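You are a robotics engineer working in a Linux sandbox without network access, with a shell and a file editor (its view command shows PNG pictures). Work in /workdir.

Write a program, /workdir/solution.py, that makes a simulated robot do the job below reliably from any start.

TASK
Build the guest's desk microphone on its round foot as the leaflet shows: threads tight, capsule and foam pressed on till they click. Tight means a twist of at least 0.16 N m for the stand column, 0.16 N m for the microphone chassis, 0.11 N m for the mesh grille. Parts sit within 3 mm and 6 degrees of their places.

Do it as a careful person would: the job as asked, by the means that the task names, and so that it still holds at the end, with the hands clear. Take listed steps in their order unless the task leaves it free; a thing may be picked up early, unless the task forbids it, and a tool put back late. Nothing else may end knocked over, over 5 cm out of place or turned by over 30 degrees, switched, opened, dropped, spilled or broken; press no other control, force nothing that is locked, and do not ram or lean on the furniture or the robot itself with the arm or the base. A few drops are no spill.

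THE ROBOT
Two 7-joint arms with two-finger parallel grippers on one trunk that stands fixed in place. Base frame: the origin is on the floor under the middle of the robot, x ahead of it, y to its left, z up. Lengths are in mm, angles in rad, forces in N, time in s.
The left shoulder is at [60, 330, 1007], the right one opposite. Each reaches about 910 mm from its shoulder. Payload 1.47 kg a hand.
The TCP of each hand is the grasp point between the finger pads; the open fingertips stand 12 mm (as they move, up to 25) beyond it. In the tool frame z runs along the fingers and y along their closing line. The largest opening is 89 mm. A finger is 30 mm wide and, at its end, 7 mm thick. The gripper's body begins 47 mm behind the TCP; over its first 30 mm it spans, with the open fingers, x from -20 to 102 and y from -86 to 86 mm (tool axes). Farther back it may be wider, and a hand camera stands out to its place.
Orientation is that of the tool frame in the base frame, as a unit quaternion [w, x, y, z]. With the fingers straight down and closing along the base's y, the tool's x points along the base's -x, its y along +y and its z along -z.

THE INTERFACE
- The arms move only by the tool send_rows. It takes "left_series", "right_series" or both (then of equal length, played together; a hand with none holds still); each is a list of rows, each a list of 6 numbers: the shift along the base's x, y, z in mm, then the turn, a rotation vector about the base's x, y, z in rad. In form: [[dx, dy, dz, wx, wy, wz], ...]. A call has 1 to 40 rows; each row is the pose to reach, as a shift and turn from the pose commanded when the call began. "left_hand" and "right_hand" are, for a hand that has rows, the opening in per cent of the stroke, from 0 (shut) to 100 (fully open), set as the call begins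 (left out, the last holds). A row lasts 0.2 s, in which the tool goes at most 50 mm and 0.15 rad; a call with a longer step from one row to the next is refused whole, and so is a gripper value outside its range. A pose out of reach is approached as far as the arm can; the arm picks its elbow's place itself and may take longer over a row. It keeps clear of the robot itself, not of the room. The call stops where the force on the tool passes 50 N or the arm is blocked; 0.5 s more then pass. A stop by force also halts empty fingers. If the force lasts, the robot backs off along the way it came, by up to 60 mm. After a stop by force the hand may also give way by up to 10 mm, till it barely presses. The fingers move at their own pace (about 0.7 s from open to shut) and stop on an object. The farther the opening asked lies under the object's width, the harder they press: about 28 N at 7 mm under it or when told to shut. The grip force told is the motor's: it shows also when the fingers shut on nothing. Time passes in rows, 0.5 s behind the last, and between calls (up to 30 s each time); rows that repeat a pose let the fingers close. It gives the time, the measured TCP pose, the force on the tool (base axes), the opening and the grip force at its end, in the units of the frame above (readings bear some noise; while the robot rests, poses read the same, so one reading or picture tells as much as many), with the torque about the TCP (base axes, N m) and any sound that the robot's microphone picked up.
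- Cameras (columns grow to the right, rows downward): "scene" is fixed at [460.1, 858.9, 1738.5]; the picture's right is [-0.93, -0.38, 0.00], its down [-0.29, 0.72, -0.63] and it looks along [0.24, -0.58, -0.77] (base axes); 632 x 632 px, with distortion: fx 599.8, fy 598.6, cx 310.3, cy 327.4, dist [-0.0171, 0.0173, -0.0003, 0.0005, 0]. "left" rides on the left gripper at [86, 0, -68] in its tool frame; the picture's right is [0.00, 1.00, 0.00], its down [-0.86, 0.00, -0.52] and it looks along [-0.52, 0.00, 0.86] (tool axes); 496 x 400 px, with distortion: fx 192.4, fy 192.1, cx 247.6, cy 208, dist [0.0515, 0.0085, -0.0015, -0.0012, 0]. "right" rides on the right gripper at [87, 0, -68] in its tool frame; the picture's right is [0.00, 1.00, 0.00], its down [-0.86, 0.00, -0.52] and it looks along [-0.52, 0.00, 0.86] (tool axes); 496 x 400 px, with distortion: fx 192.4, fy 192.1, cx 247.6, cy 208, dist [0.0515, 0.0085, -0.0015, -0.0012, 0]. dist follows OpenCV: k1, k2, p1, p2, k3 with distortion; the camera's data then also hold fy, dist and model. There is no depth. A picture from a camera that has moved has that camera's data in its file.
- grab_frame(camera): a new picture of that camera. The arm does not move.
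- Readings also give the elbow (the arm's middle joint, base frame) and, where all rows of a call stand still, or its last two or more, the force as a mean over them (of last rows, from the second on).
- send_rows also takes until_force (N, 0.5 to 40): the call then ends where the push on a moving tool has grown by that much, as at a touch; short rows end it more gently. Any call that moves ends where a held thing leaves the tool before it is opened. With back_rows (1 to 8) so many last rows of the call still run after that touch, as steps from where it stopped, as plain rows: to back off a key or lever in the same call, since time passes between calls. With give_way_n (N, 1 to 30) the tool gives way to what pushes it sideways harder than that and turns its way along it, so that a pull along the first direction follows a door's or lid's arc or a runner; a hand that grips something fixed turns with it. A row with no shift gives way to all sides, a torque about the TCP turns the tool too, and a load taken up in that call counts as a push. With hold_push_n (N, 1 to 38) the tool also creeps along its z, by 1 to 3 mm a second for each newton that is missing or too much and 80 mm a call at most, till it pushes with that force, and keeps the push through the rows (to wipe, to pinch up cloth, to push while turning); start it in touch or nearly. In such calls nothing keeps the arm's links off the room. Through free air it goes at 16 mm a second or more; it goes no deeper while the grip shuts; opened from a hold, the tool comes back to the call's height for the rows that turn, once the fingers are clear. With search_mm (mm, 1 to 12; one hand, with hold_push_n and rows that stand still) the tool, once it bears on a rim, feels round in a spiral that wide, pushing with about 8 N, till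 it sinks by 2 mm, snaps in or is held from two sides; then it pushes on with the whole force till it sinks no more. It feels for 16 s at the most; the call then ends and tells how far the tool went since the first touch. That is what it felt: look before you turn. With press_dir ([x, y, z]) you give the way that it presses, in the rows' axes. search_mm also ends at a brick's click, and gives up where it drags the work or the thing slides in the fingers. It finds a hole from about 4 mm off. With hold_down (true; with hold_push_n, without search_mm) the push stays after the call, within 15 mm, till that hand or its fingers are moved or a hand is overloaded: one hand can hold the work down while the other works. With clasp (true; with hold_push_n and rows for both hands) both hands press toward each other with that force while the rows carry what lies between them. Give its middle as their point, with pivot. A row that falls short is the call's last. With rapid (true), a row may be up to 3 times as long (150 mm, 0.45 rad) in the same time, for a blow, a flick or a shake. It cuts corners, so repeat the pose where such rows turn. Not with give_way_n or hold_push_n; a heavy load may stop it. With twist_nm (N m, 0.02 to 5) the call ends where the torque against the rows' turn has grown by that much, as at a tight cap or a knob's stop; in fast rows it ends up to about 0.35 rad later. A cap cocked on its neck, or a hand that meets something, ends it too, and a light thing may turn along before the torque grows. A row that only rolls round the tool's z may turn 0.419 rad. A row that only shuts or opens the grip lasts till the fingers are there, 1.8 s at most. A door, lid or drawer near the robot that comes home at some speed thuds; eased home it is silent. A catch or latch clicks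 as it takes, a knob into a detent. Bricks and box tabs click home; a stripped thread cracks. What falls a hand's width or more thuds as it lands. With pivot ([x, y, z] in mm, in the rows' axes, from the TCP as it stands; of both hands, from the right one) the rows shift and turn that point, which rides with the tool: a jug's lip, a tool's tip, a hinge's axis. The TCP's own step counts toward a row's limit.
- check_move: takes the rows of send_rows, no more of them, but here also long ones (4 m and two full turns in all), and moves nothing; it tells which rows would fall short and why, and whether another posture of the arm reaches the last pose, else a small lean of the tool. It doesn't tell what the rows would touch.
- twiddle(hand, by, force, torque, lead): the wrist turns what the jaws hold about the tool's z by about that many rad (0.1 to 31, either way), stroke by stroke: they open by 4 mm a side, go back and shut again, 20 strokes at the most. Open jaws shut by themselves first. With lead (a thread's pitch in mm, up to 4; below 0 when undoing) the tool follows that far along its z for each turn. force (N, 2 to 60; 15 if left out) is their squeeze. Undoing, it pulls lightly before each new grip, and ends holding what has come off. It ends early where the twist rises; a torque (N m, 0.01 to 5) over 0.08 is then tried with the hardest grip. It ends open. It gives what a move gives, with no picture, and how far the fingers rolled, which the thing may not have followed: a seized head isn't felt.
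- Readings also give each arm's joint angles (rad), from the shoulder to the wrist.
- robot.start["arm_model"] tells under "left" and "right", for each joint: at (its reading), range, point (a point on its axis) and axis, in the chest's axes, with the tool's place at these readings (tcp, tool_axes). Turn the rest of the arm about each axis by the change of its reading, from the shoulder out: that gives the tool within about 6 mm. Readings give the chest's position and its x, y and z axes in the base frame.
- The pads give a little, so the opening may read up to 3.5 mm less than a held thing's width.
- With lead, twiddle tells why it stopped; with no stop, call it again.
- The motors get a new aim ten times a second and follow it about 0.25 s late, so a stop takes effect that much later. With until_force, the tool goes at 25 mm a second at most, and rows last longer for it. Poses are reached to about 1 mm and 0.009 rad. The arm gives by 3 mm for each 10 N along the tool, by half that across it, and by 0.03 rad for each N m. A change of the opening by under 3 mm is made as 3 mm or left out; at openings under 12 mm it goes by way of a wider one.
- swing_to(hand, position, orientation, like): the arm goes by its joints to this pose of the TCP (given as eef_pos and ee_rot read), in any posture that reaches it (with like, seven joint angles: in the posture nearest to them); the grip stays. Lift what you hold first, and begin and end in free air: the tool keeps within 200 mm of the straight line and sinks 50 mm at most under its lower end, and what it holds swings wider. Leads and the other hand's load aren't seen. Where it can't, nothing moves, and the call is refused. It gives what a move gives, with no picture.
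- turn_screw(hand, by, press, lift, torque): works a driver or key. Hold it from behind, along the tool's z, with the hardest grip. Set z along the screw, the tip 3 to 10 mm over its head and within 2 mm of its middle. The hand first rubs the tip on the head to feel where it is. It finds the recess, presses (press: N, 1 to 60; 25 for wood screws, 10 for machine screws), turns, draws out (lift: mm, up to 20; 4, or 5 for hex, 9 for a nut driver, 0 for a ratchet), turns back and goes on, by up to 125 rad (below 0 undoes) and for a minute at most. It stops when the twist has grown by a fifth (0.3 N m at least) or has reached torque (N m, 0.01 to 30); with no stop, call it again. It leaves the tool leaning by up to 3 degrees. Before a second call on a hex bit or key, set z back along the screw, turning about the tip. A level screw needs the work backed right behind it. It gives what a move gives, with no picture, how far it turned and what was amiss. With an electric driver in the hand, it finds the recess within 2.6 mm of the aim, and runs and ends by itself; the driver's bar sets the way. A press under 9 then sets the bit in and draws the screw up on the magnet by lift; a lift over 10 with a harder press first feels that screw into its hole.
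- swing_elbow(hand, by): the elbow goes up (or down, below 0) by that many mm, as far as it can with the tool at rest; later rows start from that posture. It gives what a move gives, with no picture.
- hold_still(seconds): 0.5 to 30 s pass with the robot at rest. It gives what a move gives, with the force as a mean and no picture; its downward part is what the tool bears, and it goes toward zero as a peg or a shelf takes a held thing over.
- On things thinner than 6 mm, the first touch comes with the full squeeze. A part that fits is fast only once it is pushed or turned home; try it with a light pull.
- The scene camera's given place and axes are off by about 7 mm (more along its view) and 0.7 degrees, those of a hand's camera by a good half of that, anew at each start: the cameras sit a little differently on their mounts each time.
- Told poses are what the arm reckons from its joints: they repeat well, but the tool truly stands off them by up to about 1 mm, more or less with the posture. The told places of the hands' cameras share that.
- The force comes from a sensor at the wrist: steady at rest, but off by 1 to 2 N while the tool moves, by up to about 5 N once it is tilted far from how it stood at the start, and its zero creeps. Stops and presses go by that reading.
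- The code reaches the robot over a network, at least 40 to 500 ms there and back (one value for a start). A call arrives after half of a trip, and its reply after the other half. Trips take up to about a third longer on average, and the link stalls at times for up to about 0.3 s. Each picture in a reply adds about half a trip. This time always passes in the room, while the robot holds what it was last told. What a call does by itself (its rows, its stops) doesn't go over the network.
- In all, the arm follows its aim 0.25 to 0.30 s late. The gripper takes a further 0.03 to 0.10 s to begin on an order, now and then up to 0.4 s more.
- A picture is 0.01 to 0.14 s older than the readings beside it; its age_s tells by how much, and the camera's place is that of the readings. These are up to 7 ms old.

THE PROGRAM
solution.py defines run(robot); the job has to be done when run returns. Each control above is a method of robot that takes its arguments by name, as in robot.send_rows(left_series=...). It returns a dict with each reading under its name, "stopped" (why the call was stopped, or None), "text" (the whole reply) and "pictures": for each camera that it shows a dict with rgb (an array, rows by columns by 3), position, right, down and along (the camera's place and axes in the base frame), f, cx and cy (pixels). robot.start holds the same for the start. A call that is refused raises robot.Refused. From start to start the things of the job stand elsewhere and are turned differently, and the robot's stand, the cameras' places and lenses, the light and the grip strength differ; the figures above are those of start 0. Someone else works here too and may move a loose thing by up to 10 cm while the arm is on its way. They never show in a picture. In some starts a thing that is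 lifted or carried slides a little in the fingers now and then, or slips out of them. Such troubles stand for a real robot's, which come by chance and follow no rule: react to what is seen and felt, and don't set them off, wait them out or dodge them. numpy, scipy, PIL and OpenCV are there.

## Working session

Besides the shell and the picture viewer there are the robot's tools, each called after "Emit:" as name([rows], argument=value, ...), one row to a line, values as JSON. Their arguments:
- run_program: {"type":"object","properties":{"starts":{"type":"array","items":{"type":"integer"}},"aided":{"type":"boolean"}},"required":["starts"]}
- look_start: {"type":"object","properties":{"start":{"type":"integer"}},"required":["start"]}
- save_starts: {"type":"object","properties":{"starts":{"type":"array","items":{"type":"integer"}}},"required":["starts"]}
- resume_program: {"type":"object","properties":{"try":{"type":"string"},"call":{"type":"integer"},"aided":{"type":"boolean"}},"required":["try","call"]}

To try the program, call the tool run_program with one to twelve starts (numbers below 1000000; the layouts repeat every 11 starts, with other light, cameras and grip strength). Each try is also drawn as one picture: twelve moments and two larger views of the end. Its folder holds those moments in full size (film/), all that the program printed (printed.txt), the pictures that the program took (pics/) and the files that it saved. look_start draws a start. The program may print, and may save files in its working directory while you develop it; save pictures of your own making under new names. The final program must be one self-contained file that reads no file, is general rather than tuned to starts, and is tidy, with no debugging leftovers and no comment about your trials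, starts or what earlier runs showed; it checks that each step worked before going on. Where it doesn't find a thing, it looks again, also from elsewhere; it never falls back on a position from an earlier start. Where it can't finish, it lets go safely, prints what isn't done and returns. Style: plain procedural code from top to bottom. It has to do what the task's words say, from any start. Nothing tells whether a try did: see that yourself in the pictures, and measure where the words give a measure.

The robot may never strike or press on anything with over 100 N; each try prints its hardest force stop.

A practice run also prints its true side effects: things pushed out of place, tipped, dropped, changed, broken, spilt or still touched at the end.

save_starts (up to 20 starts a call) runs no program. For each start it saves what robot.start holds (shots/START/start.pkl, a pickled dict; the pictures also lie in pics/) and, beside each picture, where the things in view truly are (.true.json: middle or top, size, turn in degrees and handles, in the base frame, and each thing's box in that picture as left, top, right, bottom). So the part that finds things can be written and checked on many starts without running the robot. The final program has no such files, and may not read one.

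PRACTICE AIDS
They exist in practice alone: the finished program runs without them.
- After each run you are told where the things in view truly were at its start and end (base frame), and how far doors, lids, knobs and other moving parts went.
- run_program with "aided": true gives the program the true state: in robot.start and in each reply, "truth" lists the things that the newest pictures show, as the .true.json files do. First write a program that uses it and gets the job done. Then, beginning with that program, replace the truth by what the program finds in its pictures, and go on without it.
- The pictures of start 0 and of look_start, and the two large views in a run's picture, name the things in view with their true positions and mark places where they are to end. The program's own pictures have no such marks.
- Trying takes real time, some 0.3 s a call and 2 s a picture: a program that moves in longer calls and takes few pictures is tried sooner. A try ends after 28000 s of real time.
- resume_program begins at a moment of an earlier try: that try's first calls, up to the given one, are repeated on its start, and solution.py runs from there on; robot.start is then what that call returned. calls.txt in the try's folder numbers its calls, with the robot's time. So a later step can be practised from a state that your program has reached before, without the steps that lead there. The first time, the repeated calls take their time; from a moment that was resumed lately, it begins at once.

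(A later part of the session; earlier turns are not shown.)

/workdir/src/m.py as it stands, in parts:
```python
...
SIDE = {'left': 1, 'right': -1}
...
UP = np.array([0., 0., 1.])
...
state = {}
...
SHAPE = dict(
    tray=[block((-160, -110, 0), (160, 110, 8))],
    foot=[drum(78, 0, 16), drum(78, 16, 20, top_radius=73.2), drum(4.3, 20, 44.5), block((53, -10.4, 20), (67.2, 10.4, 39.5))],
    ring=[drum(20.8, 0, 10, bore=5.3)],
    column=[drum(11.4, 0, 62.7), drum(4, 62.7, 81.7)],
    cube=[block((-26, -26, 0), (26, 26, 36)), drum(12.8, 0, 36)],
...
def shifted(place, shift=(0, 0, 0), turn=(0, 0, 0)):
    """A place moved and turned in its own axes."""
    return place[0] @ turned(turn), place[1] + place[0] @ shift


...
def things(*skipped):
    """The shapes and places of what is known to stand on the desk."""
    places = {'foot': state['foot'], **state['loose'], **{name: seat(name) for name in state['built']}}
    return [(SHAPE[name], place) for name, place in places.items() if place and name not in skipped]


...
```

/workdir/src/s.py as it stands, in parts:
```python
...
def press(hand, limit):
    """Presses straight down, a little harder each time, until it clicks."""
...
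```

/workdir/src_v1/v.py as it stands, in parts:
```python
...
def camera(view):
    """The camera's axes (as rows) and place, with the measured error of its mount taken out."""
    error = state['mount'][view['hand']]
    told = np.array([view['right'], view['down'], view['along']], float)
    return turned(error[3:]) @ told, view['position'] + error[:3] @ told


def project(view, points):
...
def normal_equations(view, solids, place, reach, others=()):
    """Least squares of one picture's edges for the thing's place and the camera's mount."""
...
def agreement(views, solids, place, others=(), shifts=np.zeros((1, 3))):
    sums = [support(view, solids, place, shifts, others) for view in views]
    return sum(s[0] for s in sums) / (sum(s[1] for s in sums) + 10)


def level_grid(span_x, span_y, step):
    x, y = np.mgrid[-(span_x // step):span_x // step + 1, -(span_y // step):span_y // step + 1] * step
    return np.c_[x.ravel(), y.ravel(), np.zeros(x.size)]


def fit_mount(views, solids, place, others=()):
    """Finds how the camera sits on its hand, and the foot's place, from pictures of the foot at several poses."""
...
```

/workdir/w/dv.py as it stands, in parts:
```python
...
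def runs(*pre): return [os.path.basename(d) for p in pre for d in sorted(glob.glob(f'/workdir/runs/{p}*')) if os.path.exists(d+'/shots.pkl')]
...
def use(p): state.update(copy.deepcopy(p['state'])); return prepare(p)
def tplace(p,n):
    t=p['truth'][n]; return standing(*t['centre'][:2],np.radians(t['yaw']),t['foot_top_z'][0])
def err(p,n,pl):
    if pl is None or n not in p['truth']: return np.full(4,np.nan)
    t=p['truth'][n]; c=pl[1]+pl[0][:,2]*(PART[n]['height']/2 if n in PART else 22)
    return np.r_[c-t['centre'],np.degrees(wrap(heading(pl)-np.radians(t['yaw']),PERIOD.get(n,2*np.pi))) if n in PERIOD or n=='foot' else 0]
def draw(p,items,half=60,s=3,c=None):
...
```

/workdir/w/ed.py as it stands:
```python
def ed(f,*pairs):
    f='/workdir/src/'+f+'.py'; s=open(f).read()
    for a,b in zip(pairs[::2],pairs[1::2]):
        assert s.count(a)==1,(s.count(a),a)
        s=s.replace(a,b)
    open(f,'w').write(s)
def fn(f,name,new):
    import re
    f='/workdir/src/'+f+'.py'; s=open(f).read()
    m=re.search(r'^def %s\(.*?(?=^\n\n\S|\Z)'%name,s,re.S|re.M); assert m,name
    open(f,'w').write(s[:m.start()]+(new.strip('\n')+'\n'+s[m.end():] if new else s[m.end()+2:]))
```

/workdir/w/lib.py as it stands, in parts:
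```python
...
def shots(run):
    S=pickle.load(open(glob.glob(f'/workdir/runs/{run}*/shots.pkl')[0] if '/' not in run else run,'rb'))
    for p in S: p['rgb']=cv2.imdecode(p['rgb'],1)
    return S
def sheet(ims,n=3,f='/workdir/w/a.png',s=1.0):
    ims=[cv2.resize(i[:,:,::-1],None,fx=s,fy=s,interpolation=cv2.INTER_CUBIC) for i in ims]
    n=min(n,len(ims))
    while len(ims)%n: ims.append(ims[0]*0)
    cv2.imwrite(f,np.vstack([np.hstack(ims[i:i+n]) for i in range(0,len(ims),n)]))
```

Emit:
run_program(starts=[34,35,36,37,38], aided=true)

```text
start 34: the program ran to its end; ended at 381 s after 240 calls; force stops 0; side effects: none; picture: runs/023_start34/film.png
truly, at the start (base frame, mm): damper ring middle [569.0, 247.0, 759.0], turned -92.0 degrees; logo cube middle [575.0, 457.0, 772.0], turned -92.0 degrees; shock mount middle [669.0, 414.0, 775.0], turned -92.0 degrees; preamp board middle [591.0, -312.0, 781.0], turned -91.0 degrees; body sleeve middle [591.0, -212.0, 786.0], turned -91.0 degrees; pop screen middle [683.0, 236.0, 868.0], turned -92.0 degrees; stand column middle [572.0, 352.0, 795.0], turned -92.0 degrees; microphone chassis middle [593.0, -112.0, 798.0], turned -91.0 degrees; microphone capsule middle [693.0, -114.0, 769.0], turned -91.0 degrees; mesh grille middle [691.0, -214.0, 779.0], turned -91.0 degrees; foam windscreen middle [690.0, -314.0, 781.0], turned -91.0 degrees; stand parts tray middle [627.0, 355.0, 762.0], turned -92.0 degrees; microphone parts tray middle [641.0, -213.0, 758.0], turned -91.0 degrees; round stand foot middle [670.0, 50.0, 772.0], turned -90.0 degrees; guest boom swivel middle [804.0, 221.0, 847.0], turned to -0.0 degrees (shut 0.0, open 40.0); host boom swivel middle [814.0, -137.0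, 847.0], turned to -0.0 degrees (shut 0.0, open 40.0)
truly, at the end (base frame, mm): damper ring middle [586.0, 48.0, 775.0], turned -30.0 degrees; logo cube middle [575.0, 457.0, 772.0], turned -92.0 degrees; shock mount middle [585.0, 48.0, 863.0], turned -90.0 degrees; preamp board middle [591.0, -312.0, 781.0], turned -91.0 degrees; body sleeve middle [591.0, -212.0, 786.0], turned -91.0 degrees; pop screen middle [683.0, 237.0, 868.0], turned -92.0 degrees; stand column middle [586.0, 48.0, 821.0], turned -155.0 degrees; microphone chassis middle [586.0, 48.0, 894.0], turned -96.0 degrees; microphone capsule middle [693.0, -114.0, 769.0], turned -91.0 degrees; mesh grille middle [691.0, -214.0, 779.0], turned -91.0 degrees; foam windscreen middle [690.0, -314.0, 781.0], turned -91.0 degrees; round stand foot middle [586.0, 48.0, 772.0], turned -92.0 degrees; guest boom swivel middle [804.0, 221.0, 847.0], turned to -0.0 degrees (shut 0.0, open 40.0); stand parts tray middle [627.0, 355.0, 762.0], turned -92.0 degrees; host boom swivel middle [814.0, -137.0, 847.0], turned to -0.0 degrees (shut 0.0, open 40.0); index card middle [830.0, 50.0, 750.0], its own corners [[789.0, 111.0, 750.0], [795.0, -15.0, 750.0], [871.0, -11.0, 750.0], [865.0, 115.0, 750.0]], 100% lying open
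truly, parts that move: guest boom swivel turns from 0 (shut) to 40 (open) degrees: -0 at the start, -0 to -0 on the way, -0 at the end; host boom swivel turns from 0 (shut) to 40 (open) degrees: -0 at the start, -0 to -0 on the way, -0 at the end; guest fader slides from 0 (shut) to 60 (open) mm: 60 at the start, 60 to 60 on the way, 60 at the end; guest mute button slides from 0 (shut) to 2 (open) mm: -0 at the start, -0 to -0 on the way, -0 at the end; guest gain knob turns from 0 (shut) to 270 (open) degrees: 135 at the start, 135 to 135 on the way, 135 at the end; host fader slides from 0 (shut) to 60 (open) mm: 60 at the start, 60 to 60 on the way, 60 at the end
The microphone is built.

start 35: the program ran to its end; ended at 389 s after 259 calls; force stops 0; side effects: none; picture: runs/023_start35/film.png
truly, at the start (base frame, mm): damper ring middle [534.0, 164.0, 759.0], turned -85.0 degrees; logo cube middle [516.0, 373.0, 772.0], turned -85.0 degrees; shock mount middle [614.0, 341.0, 775.0], turned -85.0 degrees; preamp board middle [524.0, -373.0, 781.0], turned -94.0 degrees; body sleeve middle [530.0, -274.0, 786.0], turned -94.0 degrees; pop screen middle [649.0, 166.0, 868.0], turned -85.0 degrees; stand column middle [525.0, 269.0, 795.0], turned -85.0 degrees; microphone chassis middle [538.0, -174.0, 798.0], turned -94.0 degrees; microphone capsule middle [638.0, -182.0, 769.0], turned -94.0 degrees; mesh grille middle [630.0, -281.0, 779.0], turned -94.0 degrees; foam windscreen middle [622.0, -381.0, 781.0], turned -94.0 degrees; microphone parts tray middle [580.0, -277.0, 758.0], turned -94.0 degrees; stand parts tray middle [579.0, 278.0, 762.0], turned -85.0 degrees; host boom swivel middle [764.0, -187.0, 847.0], turned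 to -0.0 degrees (shut 0.0, open 40.0); binder clip middle [760.0, -290.0, 758.0], turned -70.0 degrees; guest boom swivel middle [754.0, 171.0, 847.0], turned to -0.0 degrees (shut 0.0, open 40.0)
truly, at the end (base frame, mm): damper ring middle [621.0, 0.0, 775.0], turned -26.0 degrees; logo cube middle [516.0, 373.0, 772.0], turned -85.0 degrees; shock mount middle [621.0, 0.0, 863.0], turned -90.0 degrees; preamp board middle [524.0, -373.0, 781.0], turned -94.0 degrees; body sleeve middle [530.0, -274.0, 786.0], turned -94.0 degrees; pop screen middle [649.0, 167.0, 868.0], turned -85.0 degrees; stand column middle [620.0, 0.0, 821.0], turned -156.0 degrees; microphone chassis middle [620.0, 0.0, 894.0], turned -95.0 degrees; microphone capsule middle [638.0, -182.0, 769.0], turned -94.0 degrees; mesh grille middle [630.0, -281.0, 779.0], turned -94.0 degrees; foam windscreen middle [622.0, -381.0, 781.0], turned -94.0 degrees; round stand foot middle [620.0, 0.0, 772.0], turned -91.0 degrees; guest boom swivel middle [754.0, 171.0, 847.0], turned to -0.0 degrees (shut 0.0, open 40.0); host boom swivel middle [764.0, -187.0, 847.0], turned to -0.0 degrees (shut 0.0, open 40.0); index card middle [780.0, 0.0, 750.0], its own corners [[739.0, 61.0, 750.0], [745.0, -66.0, 750.0], [821.0, -62.0, 750.0], [815.0, 65.0, 750.0]], 100% lying open; stand parts tray middle [579.0, 278.0, 762.0], turned -85.0 degrees
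truly, parts that move: host boom swivel turns from 0 (shut) to 40 (open) degrees: -0 at the start, -0 to -0 on the way, -0 at the end; guest boom swivel turns from 0 (shut) to 40 (open) degrees: -0 at the start, -0 to -0 on the way, -0 at the end; dial turns from 0 (shut) to 355 (open) degrees: 0 at the start, 0 to 0 on the way, 0 at the end; guest fader slides from 0 (shut) to 60 (open) mm: 60 at the start, 60 to 60 on the way, 60 at the end; guest mute button slides from 0 (shut) to 2 (open) mm: -0 at the start, -0 to -0 on the way, -0 at the end
The microphone is built.

start 36: the program ran to its end; ended at 390 s after 247 calls; force stops 0; side effects: none; picture: runs/023_start36/film.png
truly, at the start (base frame, mm): damper ring middle [576.0, 193.0, 759.0], turned -94.0 degrees; logo cube middle [592.0, 402.0, 772.0], turned -94.0 degrees; shock mount middle [684.0, 355.0, 775.0], turned -94.0 degrees; preamp board middle [579.0, -397.0, 781.0], turned -84.0 degrees; body sleeve middle [566.0, -298.0, 786.0], turned -84.0 degrees; pop screen middle [690.0, 177.0, 868.0], turned -94.0 degrees; stand column middle [584.0, 298.0, 795.0], turned -94.0 degrees; microphone chassis middle [556.0, -198.0, 798.0], turned -84.0 degrees; microphone capsule middle [655.0, -188.0, 769.0], turned -84.0 degrees; mesh grille middle [666.0, -287.0, 779.0], turned -84.0 degrees; foam windscreen middle [676.0, -386.0, 781.0], turned -84.0 degrees; music fader middle [580.0, -735.0, 788.0], slid to 0.0 (shut 0.0, open 60.0); stand parts tray middle [639.0, 298.0, 762.0], turned -94.0 degrees; guest fader middle [640.0, -635.0, 788.0], slid to 60.0 (shut 0.0, open 60.0); round stand foot middle [670.0, 0.0, 772.0], turned -90.0 degrees; host fader middle [640.0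, -685.0, 788.0], slid to 60.0 (shut 0.0, open 60.0)
truly, at the end (base frame, mm): damper ring middle [616.0, 0.0, 775.0], turned -35.0 degrees; logo cube middle [592.0, 402.0, 772.0], turned -94.0 degrees; shock mount middle [616.0, 0.0, 863.0], turned -88.0 degrees; preamp board middle [579.0, -397.0, 781.0], turned -84.0 degrees; body sleeve middle [566.0, -298.0, 786.0], turned -84.0 degrees; pop screen middle [690.0, 177.0, 868.0], turned -94.0 degrees; stand column middle [616.0, 1.0, 821.0], turned -159.0 degrees; microphone chassis middle [616.0, 1.0, 894.0], turned -94.0 degrees; microphone capsule middle [655.0, -188.0, 769.0], turned -84.0 degrees; mesh grille middle [666.0, -287.0, 779.0], turned -84.0 degrees; round stand foot middle [616.0, 1.0, 772.0], turned -90.0 degrees; guest boom swivel middle [804.0, 171.0, 847.0], turned to -0.0 degrees (shut 0.0, open 40.0); host boom swivel middle [814.0, -187.0, 847.0], turned to -0.0 degrees (shut 0.0, open 40.0); index card middle [830.0, 0.0, 750.0], its own corners [[789.0, 61.0, 750.0], [795.0, -65.0, 750.0], [871.0, -61.0, 750.0], [865.0, 65.0, 750.0]], 100% lying open; stand parts tray middle [639.0, 298.0, 762.0], turned -94.0 degrees; microphone parts tray middle [616.0, -292.0, 758.0], turned -84.0 degrees
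truly, parts that move: music fader slides from 0 (shut) to 60 (open) mm: 0 at the start, 0 to 0 on the way, 0 at the end; guest fader slides from 0 (shut) to 60 (open) mm: 60 at the start, 60 to 60 on the way, 60 at the end; host fader slides from 0 (shut) to 60 (open) mm: 60 at the start, 60 to 60 on the way, 60 at the end; dial turns from 0 (shut) to 355 (open) degrees: 0 at the start, 0 to 0 on the way, 0 at the end; guest boom swivel turns from 0 (shut) to 40 (open) degrees: -0 at the start, -0 to -0 on the way, -0 at the end; guest mute button slides from 0 (shut) to 2 (open) mm: -0 at the start, -0 to -0 on the way, -0 at the end; host boom swivel turns from 0 (shut) to 40 (open) degrees: -0 at the start, -0 to -0 on the way, -0 at the end; guest gain knob turns from 0 (shut) to 270 (open) degrees: 135 at the start, 135 to 135 on the way, 135 at the end
The microphone is built.

start 37: the program ran to its end; ended at 386 s after 217 calls; force stops 0; side effects: none; picture: runs/023_start37/film.png
truly, at the start (base frame, mm): damper ring middle [635.0, 113.0, 759.0], turned -89.0 degrees; logo cube middle [633.0, 323.0, 772.0], turned -89.0 degrees; shock mount middle [728.0, 284.0, 775.0], turned -89.0 degrees; preamp board middle [611.0, -454.0, 781.0], turned -88.0 degrees; body sleeve middle [606.0, -354.0, 786.0], turned -88.0 degrees; pop screen middle [750.0, 107.0, 868.0], turned -89.0 degrees; stand column middle [634.0, 218.0, 795.0], turned -89.0 degrees; microphone chassis middle [603.0, -254.0, 798.0], turned -88.0 degrees; microphone capsule middle [703.0, -251.0, 769.0], turned -88.0 degrees; mesh grille middle [706.0, -351.0, 779.0], turned -88.0 degrees; foam windscreen middle [709.0, -451.0, 781.0], turned -88.0 degrees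; stand parts tray middle [689.0, 224.0, 762.0], turned -89.0 degrees; round stand foot middle [720.0, -50.0, 772.0], turned -90.0 degrees
truly, at the end (base frame, mm): damper ring middle [627.0, -49.0, 775.0], turned -33.0 degrees; logo cube middle [633.0, 323.0, 772.0], turned -89.0 degrees; shock mount middle [628.0, -48.0, 863.0], turned -91.0 degrees; preamp board middle [611.0, -454.0, 781.0], turned -88.0 degrees; body sleeve middle [606.0, -354.0, 786.0], turned -88.0 degrees; pop screen middle [750.0, 108.0, 868.0], turned -89.0 degrees; stand column middle [628.0, -49.0, 821.0], turned -108.0 degrees; microphone chassis middle [628.0, -49.0, 894.0], turned -98.0 degrees; microphone capsule middle [703.0, -251.0, 769.0], turned -88.0 degrees; mesh grille middle [706.0, -351.0, 779.0], turned -88.0 degrees; round stand foot middle [628.0, -49.0, 772.0], turned -90.0 degrees; guest boom swivel middle [854.0, 121.0, 847.0], turned to -0.0 degrees (shut 0.0, open 40.0); host boom swivel middle [864.0, -237.0, 847.0], turned to -0.0 degrees (shut 0.0, open 40.0); index card middle [880.0, -50.0, 750.0], its own corners [[839.0, 11.0, 750.0], [845.0, -116.0, 750.0], [921.0, -112.0, 750.0], [915.0, 15.0, 750.0]], 100% lying open; stand parts tray middle [689.0, 224.0, 762.0], turned -89.0 degrees; microphone parts tray middle [656.0, -352.0, 758.0], turned -88.0 degrees
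truly, parts that move: dial turns from 0 (shut) to 355 (open) degrees: 0 at the start, 0 to 0 on the way, 0 at the end; host boom swivel turns from 0 (shut) to 40 (open) degrees: -0 at the start, -0 to -0 on the way, -0 at the end; guest boom swivel turns from 0 (shut) to 40 (open) degrees: -0 at the start, -0 to -0 on the way, -0 at the end; guest fader slides from 0 (shut) to 60 (open) mm: 60 at the start, 60 to 60 on the way, 60 at the end
The microphone is built.

start 38: the program ran to its end; ended at 354 s after 225 calls; force stops 0; side effects: none; picture: runs/023_start38/film.png
truly, at the start (base frame, mm): damper ring middle [614.0, 232.0, 759.0], turned -88.0 degrees; logo cube middle [607.0, 442.0, 772.0], turned -88.0 degrees; shock mount middle [703.0, 405.0, 775.0], turned -88.0 degrees; preamp board middle [634.0, -333.0, 781.0], turned -93.0 degrees; body sleeve middle [638.0, -233.0, 786.0], turned -93.0 degrees; pop screen middle [729.0, 229.0, 868.0], turned -88.0 degrees; stand column middle [610.0, 337.0, 795.0], turned -88.0 degrees; microphone chassis middle [643.0, -134.0, 798.0], turned -93.0 degrees; microphone capsule middle [743.0, -139.0, 769.0], turned -93.0 degrees; mesh grille middle [738.0, -239.0, 779.0], turned -93.0 degrees; foam windscreen middle [732.0, -339.0, 781.0], turned -93.0 degrees; music fader middle [630.0, -685.0, 788.0], slid to 0.0 (shut 0.0, open 60.0); host fader middle [690.0, -635.0, 788.0], slid to 60.0 (shut 0.0, open 60.0); guest fader middle [690.0, -585.0, 788.0], slid to 60.0 (shut 0.0, open 60.0); host mute button middle [722.0, -635.0, 783.0], slid to -0.0 (shut 0.0, open 2.0); jingle button middle [722.0, -685.0, 783.0], slid to -0.0 (shut 0.0, open 2.0)
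truly, at the end (base frame, mm): damper ring middle [587.0, 44.0, 775.0], turned -26.0 degrees; logo cube middle [607.0, 442.0, 772.0], turned -88.0 degrees; shock mount middle [587.0, 42.0, 863.0], turned -90.0 degrees; preamp board middle [634.0, -333.0, 781.0], turned -93.0 degrees; body sleeve middle [638.0, -233.0, 786.0], turned -93.0 degrees; pop screen middle [729.0, 229.0, 868.0], turned -88.0 degrees; stand column middle [587.0, 43.0, 821.0], turned -142.0 degrees; microphone chassis middle [587.0, 43.0, 894.0], turned -97.0 degrees; microphone capsule middle [743.0, -139.0, 769.0], turned -93.0 degrees; mesh grille middle [738.0, -239.0, 779.0], turned -93.0 degrees; round stand foot middle [587.0, 43.0, 772.0], turned -92.0 degrees; stand parts tray middle [665.0, 344.0, 762.0], turned -88.0 degrees; guest boom swivel middle [854.0, 221.0, 847.0], turned to -0.0 degrees (shut 0.0, open 40.0); host boom swivel middle [864.0, -137.0, 847.0], turned to -0.0 degrees (shut 0.0, open 40.0); index card middle [880.0, 50.0, 750.0], its own corners [[839.0, 111.0, 750.0], [845.0, -15.0, 750.0], [921.0, -11.0, 750.0], [915.0, 115.0, 750.0]], 100% lying open; microphone parts tray middle [688.0, -236.0, 758.0], turned -93.0 degrees
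truly, parts that move: music fader slides from 0 (shut) to 60 (open) mm: 0 at the start, 0 to 0 on the way, 0 at the end; host fader slides from 0 (shut) to 60 (open) mm: 60 at the start, 60 to 60 on the way, 60 at the end; guest fader slides from 0 (shut) to 60 (open) mm: 60 at the start, 60 to 60 on the way, 60 at the end; host mute button slides from 0 (shut) to 2 (open) mm: -0 at the start, -0 to -0 on the way, -0 at the end; jingle button slides from 0 (shut) to 2 (open) mm: -0 at the start, -0 to -0 on the way, -0 at the end; guest mute button slides from 0 (shut) to 2 (open) mm: -0 at the start, -0 to -0 on the way, -0 at the end; guest boom swivel turns from 0 (shut) to 40 (open) degrees: -0 at the start, -0 to -0 on the way, -0 at the end; host boom swivel turns from 0 (shut) to 40 (open) degrees: -0 at the start, -0 to -0 on the way, -0 at the end
The microphone is built.
```

```bash
cd /workdir; for d in runs/023*; do echo == $d; grep -E "NOTE|Error" $d/log.txt | cut -c12-; done
```

```text
== runs/023_start34
NOTE {'p': 14, 'q': 3}
NOTE column -10:3 -5:4 -1:4 4:3 9:4 13:3 18:3 22:2 26:4 31:4 36:4 40:5 42:5 44:6 45:6 47:6 49:5 50:6 52:9 54:8 56:12 57:10 57:15 57:18 58:22 58:18 59:21 61:28 61:25 (0,1) [-4.8, 2.7, 11.2] [0.12, 0.11, 0.25]
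NOTE round 0 62:25 62:24 62:21 (0,1) [-1.2, 2.4, 7.6] [0.09, 0.14, 0.21] [588.2  48.3 829. ]
NOTE round 1 62:13 62:26 62:28 (0,2) [2.3, -1.8, 5.3] [0.06, 0.04, 0.29] [588.8  46.2 827.2]
NOTE chassis -10:1 -5:3 0:6(1,1) 1:7 3:8 5:9(1,1) 6:10 8:8 9:19(1,1) 11:19 13:20 15:31(1,2) 16:28 17:25 18:31(1,3) 20:41 21:48 (1,3) [0.4, 0.1, 3.4] [-0.02, 0.01, 0.48]
== runs/023_start35
NOTE {'p': 18, 'q': 3}
NOTE column -9:3 -4:3 0:3 5:3 9:2 14:3 18:3 22:5 24:4 25:4 30:8 31:4 33:2 37:6 39:6 41:3 42:4 47:5 48:6 50:6 52:5 53:5 55:5 57:6 58:4 60:7 62:9 63:9 65:13 67:12 67:11 69:13 70:18 70:16 70:19 71:24 71:28 (0,1) [-6.8, 5.5, 14.1] [0.1, 0.2, 0.28]
NOTE round 0 74:19 74:16 74:22 (0,1) [-4.8, 3.8, 10.0] [0.08, 0.11, 0.22] [621.3  -0.8 822.9]
NOTE round 1 74:16 74:19 74:32 (0,1) [1.9, -1.8, 8.5] [0.03, -0.06, 0.32] [624.3  -2.2 820.4]
NOTE chassis -8:3 -3:6 -2:6(0,0) 0:6 2:9 3:10(0,0) 5:8 7:11 8:16(0,1) 10:20 12:18 13:20(0,1) 15:24 16:21 17:31(0,2) 18:31 19:40 21:43(0,3) 22:48 (0,3) [0.5, -1.2, 3.5] [0.1, 0.0, 0.48]
== runs/023_start36
NOTE {'p': 14, 'q': 8}
NOTE column -10:3 -5:2 -1:1 4:4 9:5 10:3 12:4 17:3 21:4 26:4 30:2 35:3 39:4 44:6 46:6 47:4 49:5 51:5 52:6 54:7 56:8 58:11 59:20 61:19 62:26 64:28 (0,1) [-4.1, 4.4, 12.1] [0.15, 0.11, 0.28]
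NOTE round 0 68:25 69:18 69:23 (0,1) [-5.8, 3.4, 10.8] [0.08, 0.14, 0.23] [616.2   1.2 828.2]
NOTE round 1 69:17 69:26 69:23 (0,1) [0.8, 0.5, 6.6] [0.07, -0.13, 0.23] [618.2   0.5 825.2]
NOTE chassis -9:1 -5:3 0:5(0,0) 2:5 3:7 5:8(0,1) 7:9 9:12 10:16(0,1) 12:14 13:19 15:24(0,2) 16:30 18:32 19:34(0,2) 21:39 22:45 (0,3) [-1.5, -0.9, 6.1] [-0.16, 0.08, 0.45]
== runs/023_start37
NOTE {'p': 0, 'q': 0}
NOTE column -9:1 -4:4 0:7 2:11 3:15 5:13 7:15 8:19 9:27 9:23 10:23 10:23 10:25 10:31 (0,1) [0.2, -0.5, 0.1] [0.07, 0.06, 0.31]
NOTE round 0 12:26 13:30 13:26 (0,1) [2.4, 0.2, 0.2] [0.04, 0.01, 0.26] [628.7 -47.9 840. ]
NOTE round 1 17:31 18:28 18:35 (0,2) [0.5, -0.7, 0.1] [0.05, 0.08, 0.35] [628.6 -48.1 840.2]
NOTE chassis -9:3 -4:4 0:9(0,0) 2:9 3:8 5:11(0,1) 7:12 9:15 10:17(0,1) 12:20 14:22 15:22(0,2) 17:28 19:31 20:31(0,3) 21:39 22:41 23:39(1,4) 24:50 (2,5) [-0.3, -0.9, 1.0] [0.01, 0.02, 0.5]
== runs/023_start38
NOTE {'p': 8, 'q': 0}
NOTE column -9:4 -5:4 0:1 4:1 9:3 13:3 18:1 23:4 27:3 32:7 33:9 35:11 36:12 38:12 39:18 40:24 40:26 40:32 (0,1) [-3.9, 4.1, 4.5] [-0.13, -0.05, 0.32]
NOTE round 0 48:28 50:26 52:32 (0,1) [-7.9, 4.0, 8.0] [-0.07, 0.11, 0.32] [584.8  42.6 835.3]
NOTE round 1 52:24 53:34 53:28 (0,1) [-1.4, 3.3, 5.5] [0.04, -0.04, 0.28] [587.6  43.  835.3]
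NOTE chassis -9:0 -5:-5 -1:-1(0,0) 4:4 8:5 10:9(0,1) 12:17 14:21 15:16(0,1) 17:25 18:30 20:39(0,2) 21:42 22:45 (1,3) [-2.2, -2.6, 0.8] [-0.03, 0.0, 0.45]
```

```bash
cd /workdir
grep -nE "foot|cal " runs/019_start39/log.txt | grep -v '   \.' | head -20; cat > w/t8.py <<'EOF'
from dv import *
S=shots('019_start39')
print([(i,p['tag'],p['hand']) for i,p in enumerate(S[:26])])
V=[p for p in S if p['tag']=='calibrate' and p['hand']=='right'][-5:]
V=[use(p) for p in V]
print(state['foot'],V[0]['truth']['foot'])
st=copy.deepcopy(state)
hand='right';solids=SHAPE['foot'];place=state['foot'];others=things('foot')
state['mount'][hand] = np.zeros(6)
shifts = np.vstack([level_grid(21, 21, 1.5) + z * UP for z in np.arange(-12, 12.1, 2)])
for v in V:
    a=np.hstack([agreement([v], solids, place, others, some) for some in np.split(shifts, 13)]); print(shifts[a.argmax()],a.max(), v['truth']['foot']['centre'])
pl=fit_mount(V,solids,place,others); print(pl[1],state['mount'][hand]*[1,1,1,57,57,57],[agreement([v],solids,pl,others) for v in V])
sheet([draw(v,[('foot',pl)],130,1.7) for v in V],3)
EOF
cd w; python3 t8.py
```

```text
9:  12    15 foot [2, 3] [-0.9  0.6  0.  -0.3]
20:  21    33 foot [6, 7] [ 8.7  5.2  0.  -0.3]
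28:  23    47 foot [8] [ 0.4  5.9  0.  -6.7]
35:  30    58 foot [9] [ 5.   9.9  0.  -2.4]
40:  38    67 cal right [ 3.3 14.6 -9.4] [-1.4  0.3 -0.  -1.8] <foot 579 53 z750 y-90 t0>
43:  41    78 foot [14] [-2.8  3.   0.  -0.6]
48:  49    88 cal left [ 1.4 -0.9  4.5] [-0.8  0.   0.  -0.3] <foot 579 53 z750 y-90 t0>
355: 304   520 end <foot 578 54 z750 y-90 t0> <ring 0 -1 z770 y-22 t0> <column 0 0 z780 y-94 t0> <cube 1 0 z780 y-91 t0> <mount 1 0 z842 y-88 t0> <chassis -24 -184 z754 y-88 t0> <board -15 -384 z754 y-88 t3> <sleeve -20 -284 z754 y-88 t0> <capsule 76 -180 z754 y-88 t0> <grille 80 -280 z754 y-88 t0> <foam 84 -380 z754 y-88 t0> <screen 107 157 z754 y-86 t2> cpu 188
[(0, 'overview', 'left'), (1, 'overview', 'left'), (2, 'overview', 'left'), (3, 'overview', 'left'), (4, 'overview', 'right'), (5, 'overview', 'right'), (6, 'overview', 'right'), (7, 'overview', 'right'), (8, 'draw_foot_near', 'right'), (9, 'calibrate', 'right'), (10, 'calibrate', 'right'), (11, 'calibrate', 'right'), (12, 'calibrate', 'right'), (13, 'calibrate', 'right'), (14, 'calibrate', 'left'), (15, 'calibrate', 'left'), (16, 'calibrate', 'left'), (17, 'calibrate', 'left'), (18, 'calibrate', 'left'), (19, 'approach', 'left'), (20, 'approach', 'left'), (21, 'bring_over', 'left'), (22, 'seen_in_seat', 'left'), (23, 'approach', 'left'), (24, 'approach', 'left'), (25, 'bring_over', 'left')]
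(array([[-0.04,  1.  , -0.  ],
       [-1.  , -0.04, -0.  ],
       [-0.  ,  0.  ,  1.  ]]), array([584.03,  62.85, 750.  ])) {'name': 'round stand foot', 'centre': [579.0, 53.0, 772.0], 'size': [156.0, 156.0, 44.0], 'yaw': -90.0, 'tilt': 0, 'foot_top_z': [750.0, 794.0]}
[ -7.5  -6.  -12. ] 0.6403352162903897 [579.0, 53.0, 772.0]
[ -6.   -4.5 -12. ] 0.49397738811736613 [579.0, 53.0, 772.0]
[-10.5 -12.  -12. ] 0.42436324207820836 [579.0, 53.0, 772.0]
[ -1.5 -13.5 -12. ] 0.389498357535429 [579.0, 53.0, 772.0]
[ -1.5 -10.5 -12. ] 0.6257125905024662 [579.0, 53.0, 772.0]
[577.59  53.29 749.98] [ 3.35 14.57 -9.39 -1.4  -0.11 -0.02] [array([0.65]), array([0.5]), array([0.48]), array([0.42]), array([0.61])]
```

View /workdir/w/a.png

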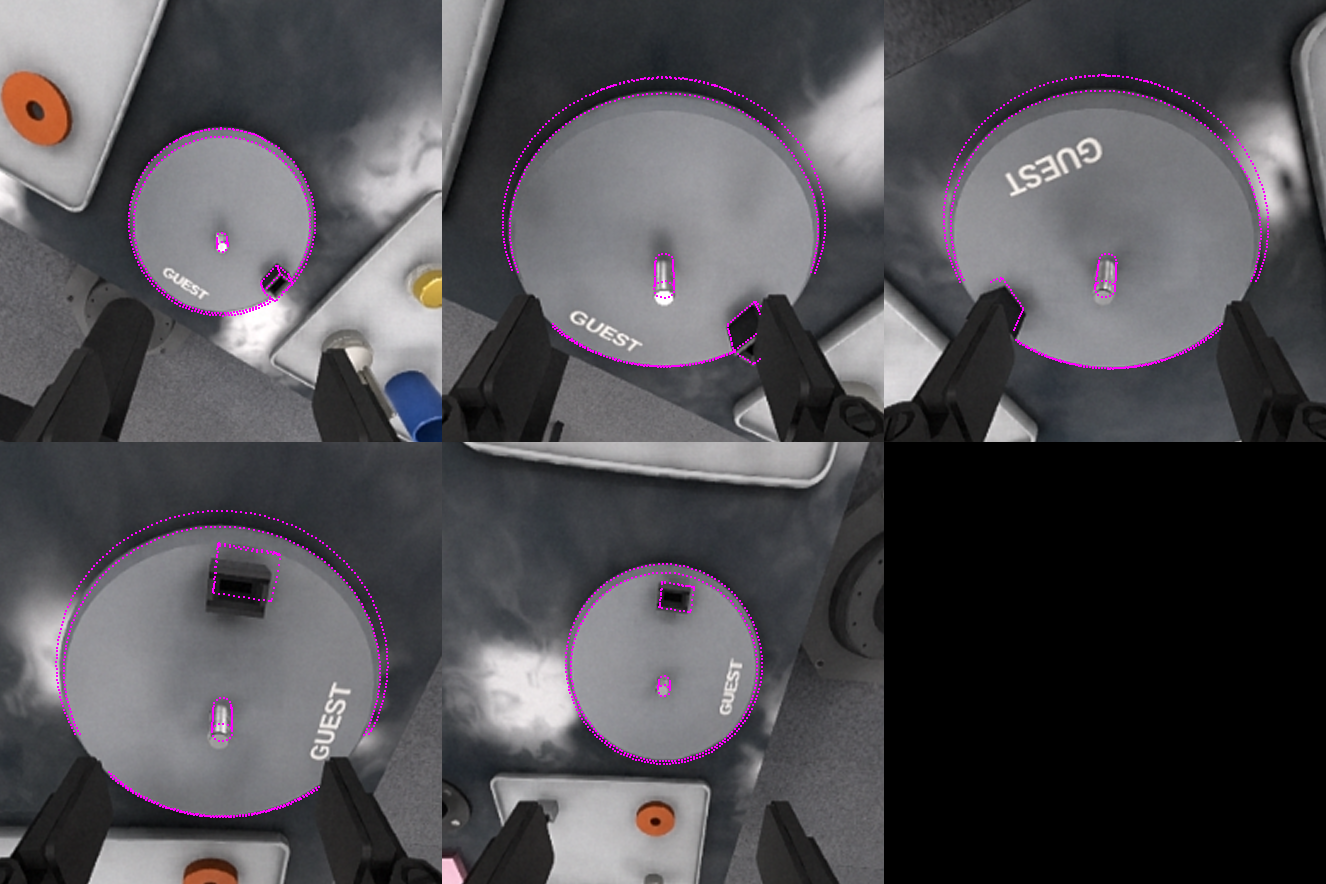

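```bash
cd /workdir; cat > w/t8.py <<'EOF'
from dv import *
def fit_from(views, solids, place, seen, others):
    hand = views[0]['hand']
    state['mount'][hand] = np.zeros(6)
    rows = [np.c_[np.eye(3)[:, :2], -camera(view)[0].T] for view in views]
    rough = np.linalg.lstsq(np.vstack(rows), np.hstack(seen), rcond=None)[0]
    place, total = (place[0], place[1] + np.r_[rough[:2], 0]), np.r_[np.zeros(6), rough[2:], np.zeros(3)]
    stiffness = 1 / np.array([50, 50, .1, 1e-6, 1e-6, .3, 3, 3, 3, .004, .004, .004]) ** 2
    for reach in (3, 3, 2, 2, 2, 1.5, 1.5, 1.5):
        state['mount'][hand] = total[6:]
        sums = [normal_equations(view, solids, place, reach, others) for view in views]
        change = np.linalg.solve(sum(s[0] for s in sums) + np.diag(stiffness), sum(s[1] for s in sums) - stiffness * total)
        place, total = shifted(place, change[:3], change[3:6]), total + change
    state['mount'][hand] = total[6:]
    return place
for r in sys.argv[1:]:
  S=shots(r)
  for hand in SIDE:
    V=[p for p in S if p['tag']=='calibrate' and p['hand']==hand][-5:]
    V=[use(p) for p in V]
    solids=SHAPE['foot'];place=state['foot'];others=things('foot')
    for z in range(-12,13,4):
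        t=time.time()
        state['mount'][hand] = np.zeros(6)
        shifts = level_grid(21, 21, 1.5) + z * UP
        seen=[shifts[agreement([v], solids, place, others, shifts).argmax()] for v in V]
        pl=fit_from(V,solids,place,seen,others)
        print(r,hand,z,state['mount'][hand]*[1,1,1,57,57,57],np.hstack([agreement(V,s,pl,others) for s in (solids,solids[2:3],solids[3:])]),round(time.time()-t,1))
EOF
cd w; python3 t8.py 019_start39 019_start40
```

```text
019_start39 left -12 [  1.9    2.36 -10.26   0.01   0.21   0.15] [0.19 0.06 0.02] 0.7
019_start39 left -8 [ 1.61  3.   -5.03 -0.03 -0.19 -0.09] [0.32 0.21 0.37] 0.7
019_start39 left -4 [ 1.4   1.17  1.56 -0.04 -0.04 -0.01] [0.5  0.22 0.41] 0.7
019_start39 left 0 [ 1.26 -3.87 -1.75  0.04 -0.08 -0.04] [0.46 0.3  0.18] 0.7
019_start39 left 4 [ 1.39 -0.93  4.49 -0.   -0.04 -0.02] [0.72 0.5  0.54] 0.7
019_start39 left 8 [1.62 0.2  9.03 0.19 0.05 0.04] [0.5  0.31 0.28] 0.7
019_start39 left 12 [ 1.57 -2.85 10.04 -0.13  0.22  0.16] [0.34 0.22 0.29] 0.7
019_start39 right -12 [ 3.35 14.57 -9.39 -1.4  -0.11 -0.02] [0.53 0.24 0.26] 0.7
019_start39 right -8 [ 1.5   9.56 -6.6  -0.03 -0.06 -0.02] [0.38 0.19 0.23] 0.7
019_start39 right -4 [ 4.31  3.91 -3.29 -0.27 -0.23 -0.09] [0.25 0.12 0.21] 0.7
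019_start39 right 0 [ 3.49  4.1  -0.92 -0.63 -0.01  0.03] [0.24 0.06 0.2 ] 0.7
019_start39 right 4 [7.35 3.72 6.18 0.01 0.52 0.39] [ 0.19 -0.01  0.17] 0.7
019_start39 right 8 [ 5.03  3.11  9.79 -0.11  0.13  0.13] [0.17 0.07 0.17] 0.7
019_start39 right 12 [ 2.43 -1.82 12.11  0.49  0.12  0.09] [0.15 0.05 0.13] 0.7
019_start40 left -12 [-4.24  4.81 -7.12 -0.09  0.06 -0.01] [0.68 0.49 0.49] 0.7
019_start40 left -8 [-4.25  4.8  -7.11 -0.09  0.06 -0.01] [0.68 0.49 0.49] 0.7
019_start40 left -4 [-3.29  6.59 -1.22 -0.01  0.28  0.13] [0.47 0.29 0.19] 0.7
019_start40 left 0 [-5.24  4.35 -2.04  0.03  0.06 -0.02] [0.46 0.22 0.33] 0.7
019_start40 left 4 [-4.6   0.83  1.56 -0.3   0.02 -0.04] [0.32 0.21 0.22] 0.7
019_start40 left 8 [-4.47 -2.66  5.93 -0.09  0.01 -0.04] [0.26 0.18 0.14] 0.7
019_start40 left 12 [-4.24 -4.91  9.73 -0.07  0.03 -0.03] [0.23 0.12 0.15] 0.7
019_start40 right -12 [-1.1  10.89 -3.55  0.07 -0.01 -0.02] [0.34 0.2  0.31] 0.7
019_start40 right -8 [-3.04  6.06  0.75  0.4  -0.51 -0.34] [0.36 0.31 0.35] 0.7
019_start40 right -4 [-1.42  4.52  5.13  0.03 -0.04 -0.03] [0.59 0.35 0.45] 0.7
019_start40 right 0 [-0.74  1.38  0.78  0.22  0.11  0.06] [0.49 0.29 0.27] 0.7
019_start40 right 4 [-0.78  4.47  6.77  0.05  0.07  0.06] [0.71 0.45 0.5 ] 0.7
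019_start40 right 8 [-0.65  8.09 11.97 -0.42  0.09  0.05] [0.52 0.24 0.29] 0.7
019_start40 right 12 [-1.61  4.29 14.54  0.24  0.22  0.12] [0.34 0.14 0.28] 0.7
```

```bash
cd /workdir/w; python3 - <<'EOF'
from ed import *
ed('v','''    shifts = np.vstack([level_grid(21, 21, 1.5) + z * UP for z in np.arange(-12, 12.1, 2)])
    seen = [shifts[np.hstack([agreement([view], solids, place, others, some) for some in np.split(shifts, 13)]).argmax()] for view in views]
''','''    layers = [level_grid(27, 27, 1.5) + z * UP for z in np.arange(-27, 27.1, 1.5)]
    scores = np.array([[agreement([view], solids, place, others, shifts) for view in views] for shifts in layers])
    best = scores.max(-1).sum(-1).argmax()
    seen = layers[best][scores[best].argmax(-1)]
''')
EOF
cat > t8.py <<'EOF'
from dv import *
for r in runs(*sys.argv[1:]):
  S=shots(r)
  for hand in SIDE:
    V=[p for p in S if p['tag']=='calibrate' and p['hand']==hand][-5:]
    V=[use(p) for p in V]
    solids=SHAPE['foot'];place=state['foot'];others=things('foot');t=time.time()
    pl=fit_mount(V,solids,place,others)
    print(r,hand,state['mount'][hand]*[1,1,1,57,57,57],np.hstack([agreement(V,s,pl,others) for s in (solids,solids[2:3],solids[3:])]),err(V[0],'foot',pl),round(time.time()-t,1))
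EOF
python3 t8.py 019 & python3 t8.py 017 > o.txt; wait; cat o.txt
```

```text
019_start34 left [-0.98 -0.74 -1.63 -0.1  -0.23 -0.18] [0.72 0.42 0.59] [ 0.33  0.09 -0.   -0.07] 13.2
019_start34 right [-1.09 -2.07  8.62  0.23 -0.11 -0.06] [0.71 0.44 0.5 ] [ 0.27 -0.19  0.01 -0.46] 12.2
019_start35 left [-1.79 -0.43 -0.78  0.37 -0.37 -0.22] [0.71 0.49 0.55] [ 0.56 -1.11 -0.   -0.21] 12.0
019_start35 right [-4.13  4.04  4.95  0.09  0.07  0.  ] [0.71 0.48 0.53] [ 0.61 -0.54  0.   -0.14] 11.9
019_start36 left [ 1.66  3.98  3.61  0.19 -0.14 -0.09] [0.72 0.51 0.54] [ 0.04 -0.32  0.   -0.08] 13.1
019_start36 right [ 0.32 -0.94  1.13 -0.1  -0.06 -0.04] [0.73 0.44 0.54] [-0.55 -0.7   0.   -0.05] 11.7
019_start37 left [-0.45 -0.01  1.58 -0.01 -0.23 -0.14] [0.71 0.5  0.56] [ 0.19  1.35  0.   -0.55] 12.8
019_start37 right [ 1.74 -0.52 -3.43  0.04 -0.29 -0.14] [0.73 0.43 0.54] [-0.77  0.06 -0.   -0.33] 11.5
019_start38 left [-1.9   0.72 -1.76  0.02 -0.29 -0.18] [0.71 0.48 0.58] [-0.55 -0.46 -0.   -0.65] 11.2
019_start38 right [-4.57 -0.96  2.06  0.23 -0.12 -0.12] [0.71 0.47 0.56] [ 0.25 -0.26  0.   -0.08] 11.2
019_start39 left [ 1.39 -0.93  4.49 -0.   -0.04 -0.02] [0.72 0.5  0.54] [-0.82  0.03  0.01 -0.33] 10.6
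019_start39 right [  4.29   4.69 -14.4    0.79   0.     0.08] [0.71 0.44 0.52] [-1.23 -0.2  -0.02 -0.24] 10.5
019_start40 left [-4.24  4.8  -7.11 -0.09  0.06 -0.01] [0.68 0.49 0.49] [ 0.19 -0.21 -0.01 -0.02] 10.5
019_start40 right [-0.78  4.47  6.77  0.05  0.07  0.06] [0.71 0.45 0.5 ] [ 0.4  -0.58  0.   -0.46] 10.6
019_start41 left [-1.85  2.06  6.21  0.19 -0.22 -0.16] [0.73 0.52 0.56] [-0.45  0.48  0.   -0.31] 11.0
019_start41 right [ 0.06  1.6  -8.55  0.14  0.13  0.08] [0.71 0.41 0.54] [-0.8  -0.31 -0.01 -0.21] 10.9
019_start42 left [ 0.77 -3.97 -6.45  0.27 -0.11 -0.03] [0.71 0.48 0.58] [-0.19  0.29 -0.    0.16] 9.8
019_start42 right [ 3.06 -0.28 -1.63  0.12 -0.18 -0.08] [0.7  0.38 0.51] [-0.42 -0.24 -0.    0.09] 10.0
019_start43 left [-3.88 -1.04 -0.42  0.24 -0.03 -0.05] [0.72 0.49 0.59] [0.18 1.42 0.   0.76] 11.1
019_start43 right [ 4.33  0.01  0.15  0.06 -0.14  0.01] [0.73 0.39 0.55] [-0.4 -0.2  0.   0.4] 10.5
019_start44 left [-0.51 -0.44  0.02  0.07  0.    0.06] [0.73 0.46 0.59] [-0.16 -0.72 -0.   -0.32] 10.7
019_start44 right [-2.47 -1.77  3.87  0.13 -0.26 -0.18] [0.72 0.39 0.54] [ 0.34  0.57  0.01 -0.09] 11.1
017_start24 left [-1.62 -7.15  4.41  0.08  0.   -0.01] [0.7  0.52 0.53] [ 0.11  0.29  0.01 -0.05] 13.2
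017_start24 right [-2.65  2.13 -1.32  0.27  0.32  0.14] [0.72 0.53 0.52] [-0.47  0.43 -0.    0.43] 12.8
017_start27 left [-3.07 -1.95  0.47  0.02 -0.23 -0.16] [0.7  0.51 0.56] [-0.85 -0.43  0.   -0.48] 13.5
017_start27 right [ 0.76  2.37 -4.54  0.19 -0.31 -0.18] [0.67 0.44 0.49] [-1.29 -0.26 -0.01 -0.73] 12.8
017_start33 left [-0.41  1.04 -4.61 -0.14 -0.09 -0.06] [0.72 0.51 0.57] [-0.38  0.43 -0.   -0.15] 12.4
017_start33 right [-0.83 -1.27  2.37  0.11 -0.03 -0.01] [0.73 0.44 0.55] [-0.37  0.43  0.   -0.39] 11.5
```

```bash
cd /workdir/w; python3 - <<'EOF'
from ed import *
ed('v','''    scores = np.array([[agreement([view], solids, place, others, shifts) for view in views] for shifts in layers])
    best = scores.max(-1).sum(-1).argmax()
    seen = layers[best][scores[best].argmax(-1)]
''','''    layer = max(layers, key=lambda shifts: sum(agreement([view], solids, place, others, shifts).max() for view in views[::2]))
    seen = [layer[agreement([view], solids, place, others, layer).argmax()] for view in views]
''')
EOF
cat t7.py; cat > t9.py <<'EOF'
from dv import *
ims=[]
for r in runs('019'):
    S=shots(r)
    V=[p for p in S if p['tag']=='approach' and p['state'].get('doing')=='capsule'][:2]
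    for p in V:
        v=use(p); pl=tplace(p,'capsule'); c=project(v,pl[1]+15*UP)
        ims.append(draw(v,[('capsule',shifted(pl,(0,0,500)))],45,2.2,c))
sheet(ims,6)
EOF
python3 t9.py
```

```text
from dv import *
names=sys.argv[1].split(',')
for r in runs(*sys.argv[2:]):
    S=shots(r); L=open(f'/workdir/runs/{r}/log.txt').read()
    done=set()
    for m in re.finditer(r'find (\w+) (\[.*?\]) ',L):
        n,ids=m[1],eval(m[2])
        if n not in names and names!=['all'] or (n,m[2]) in done: continue
        done.add((n,m[2]))
        V=[prepare(S[i]) for i in ids]; p=V[-1]
        if len(ids)>2:
            use([q for q in S if q['tag']=='approach'][0]); t,o=state['trays'][p['hand']]; spots=level_grid(156,106,4)@t.T+o
        else: use(p); spots=level_grid(120,120,3)+state['loose'][n][1]
        sc,pl=find_part(V,n,spots); print(r,n,ids,'%.2f'%sc,err(p,n,pl))
```

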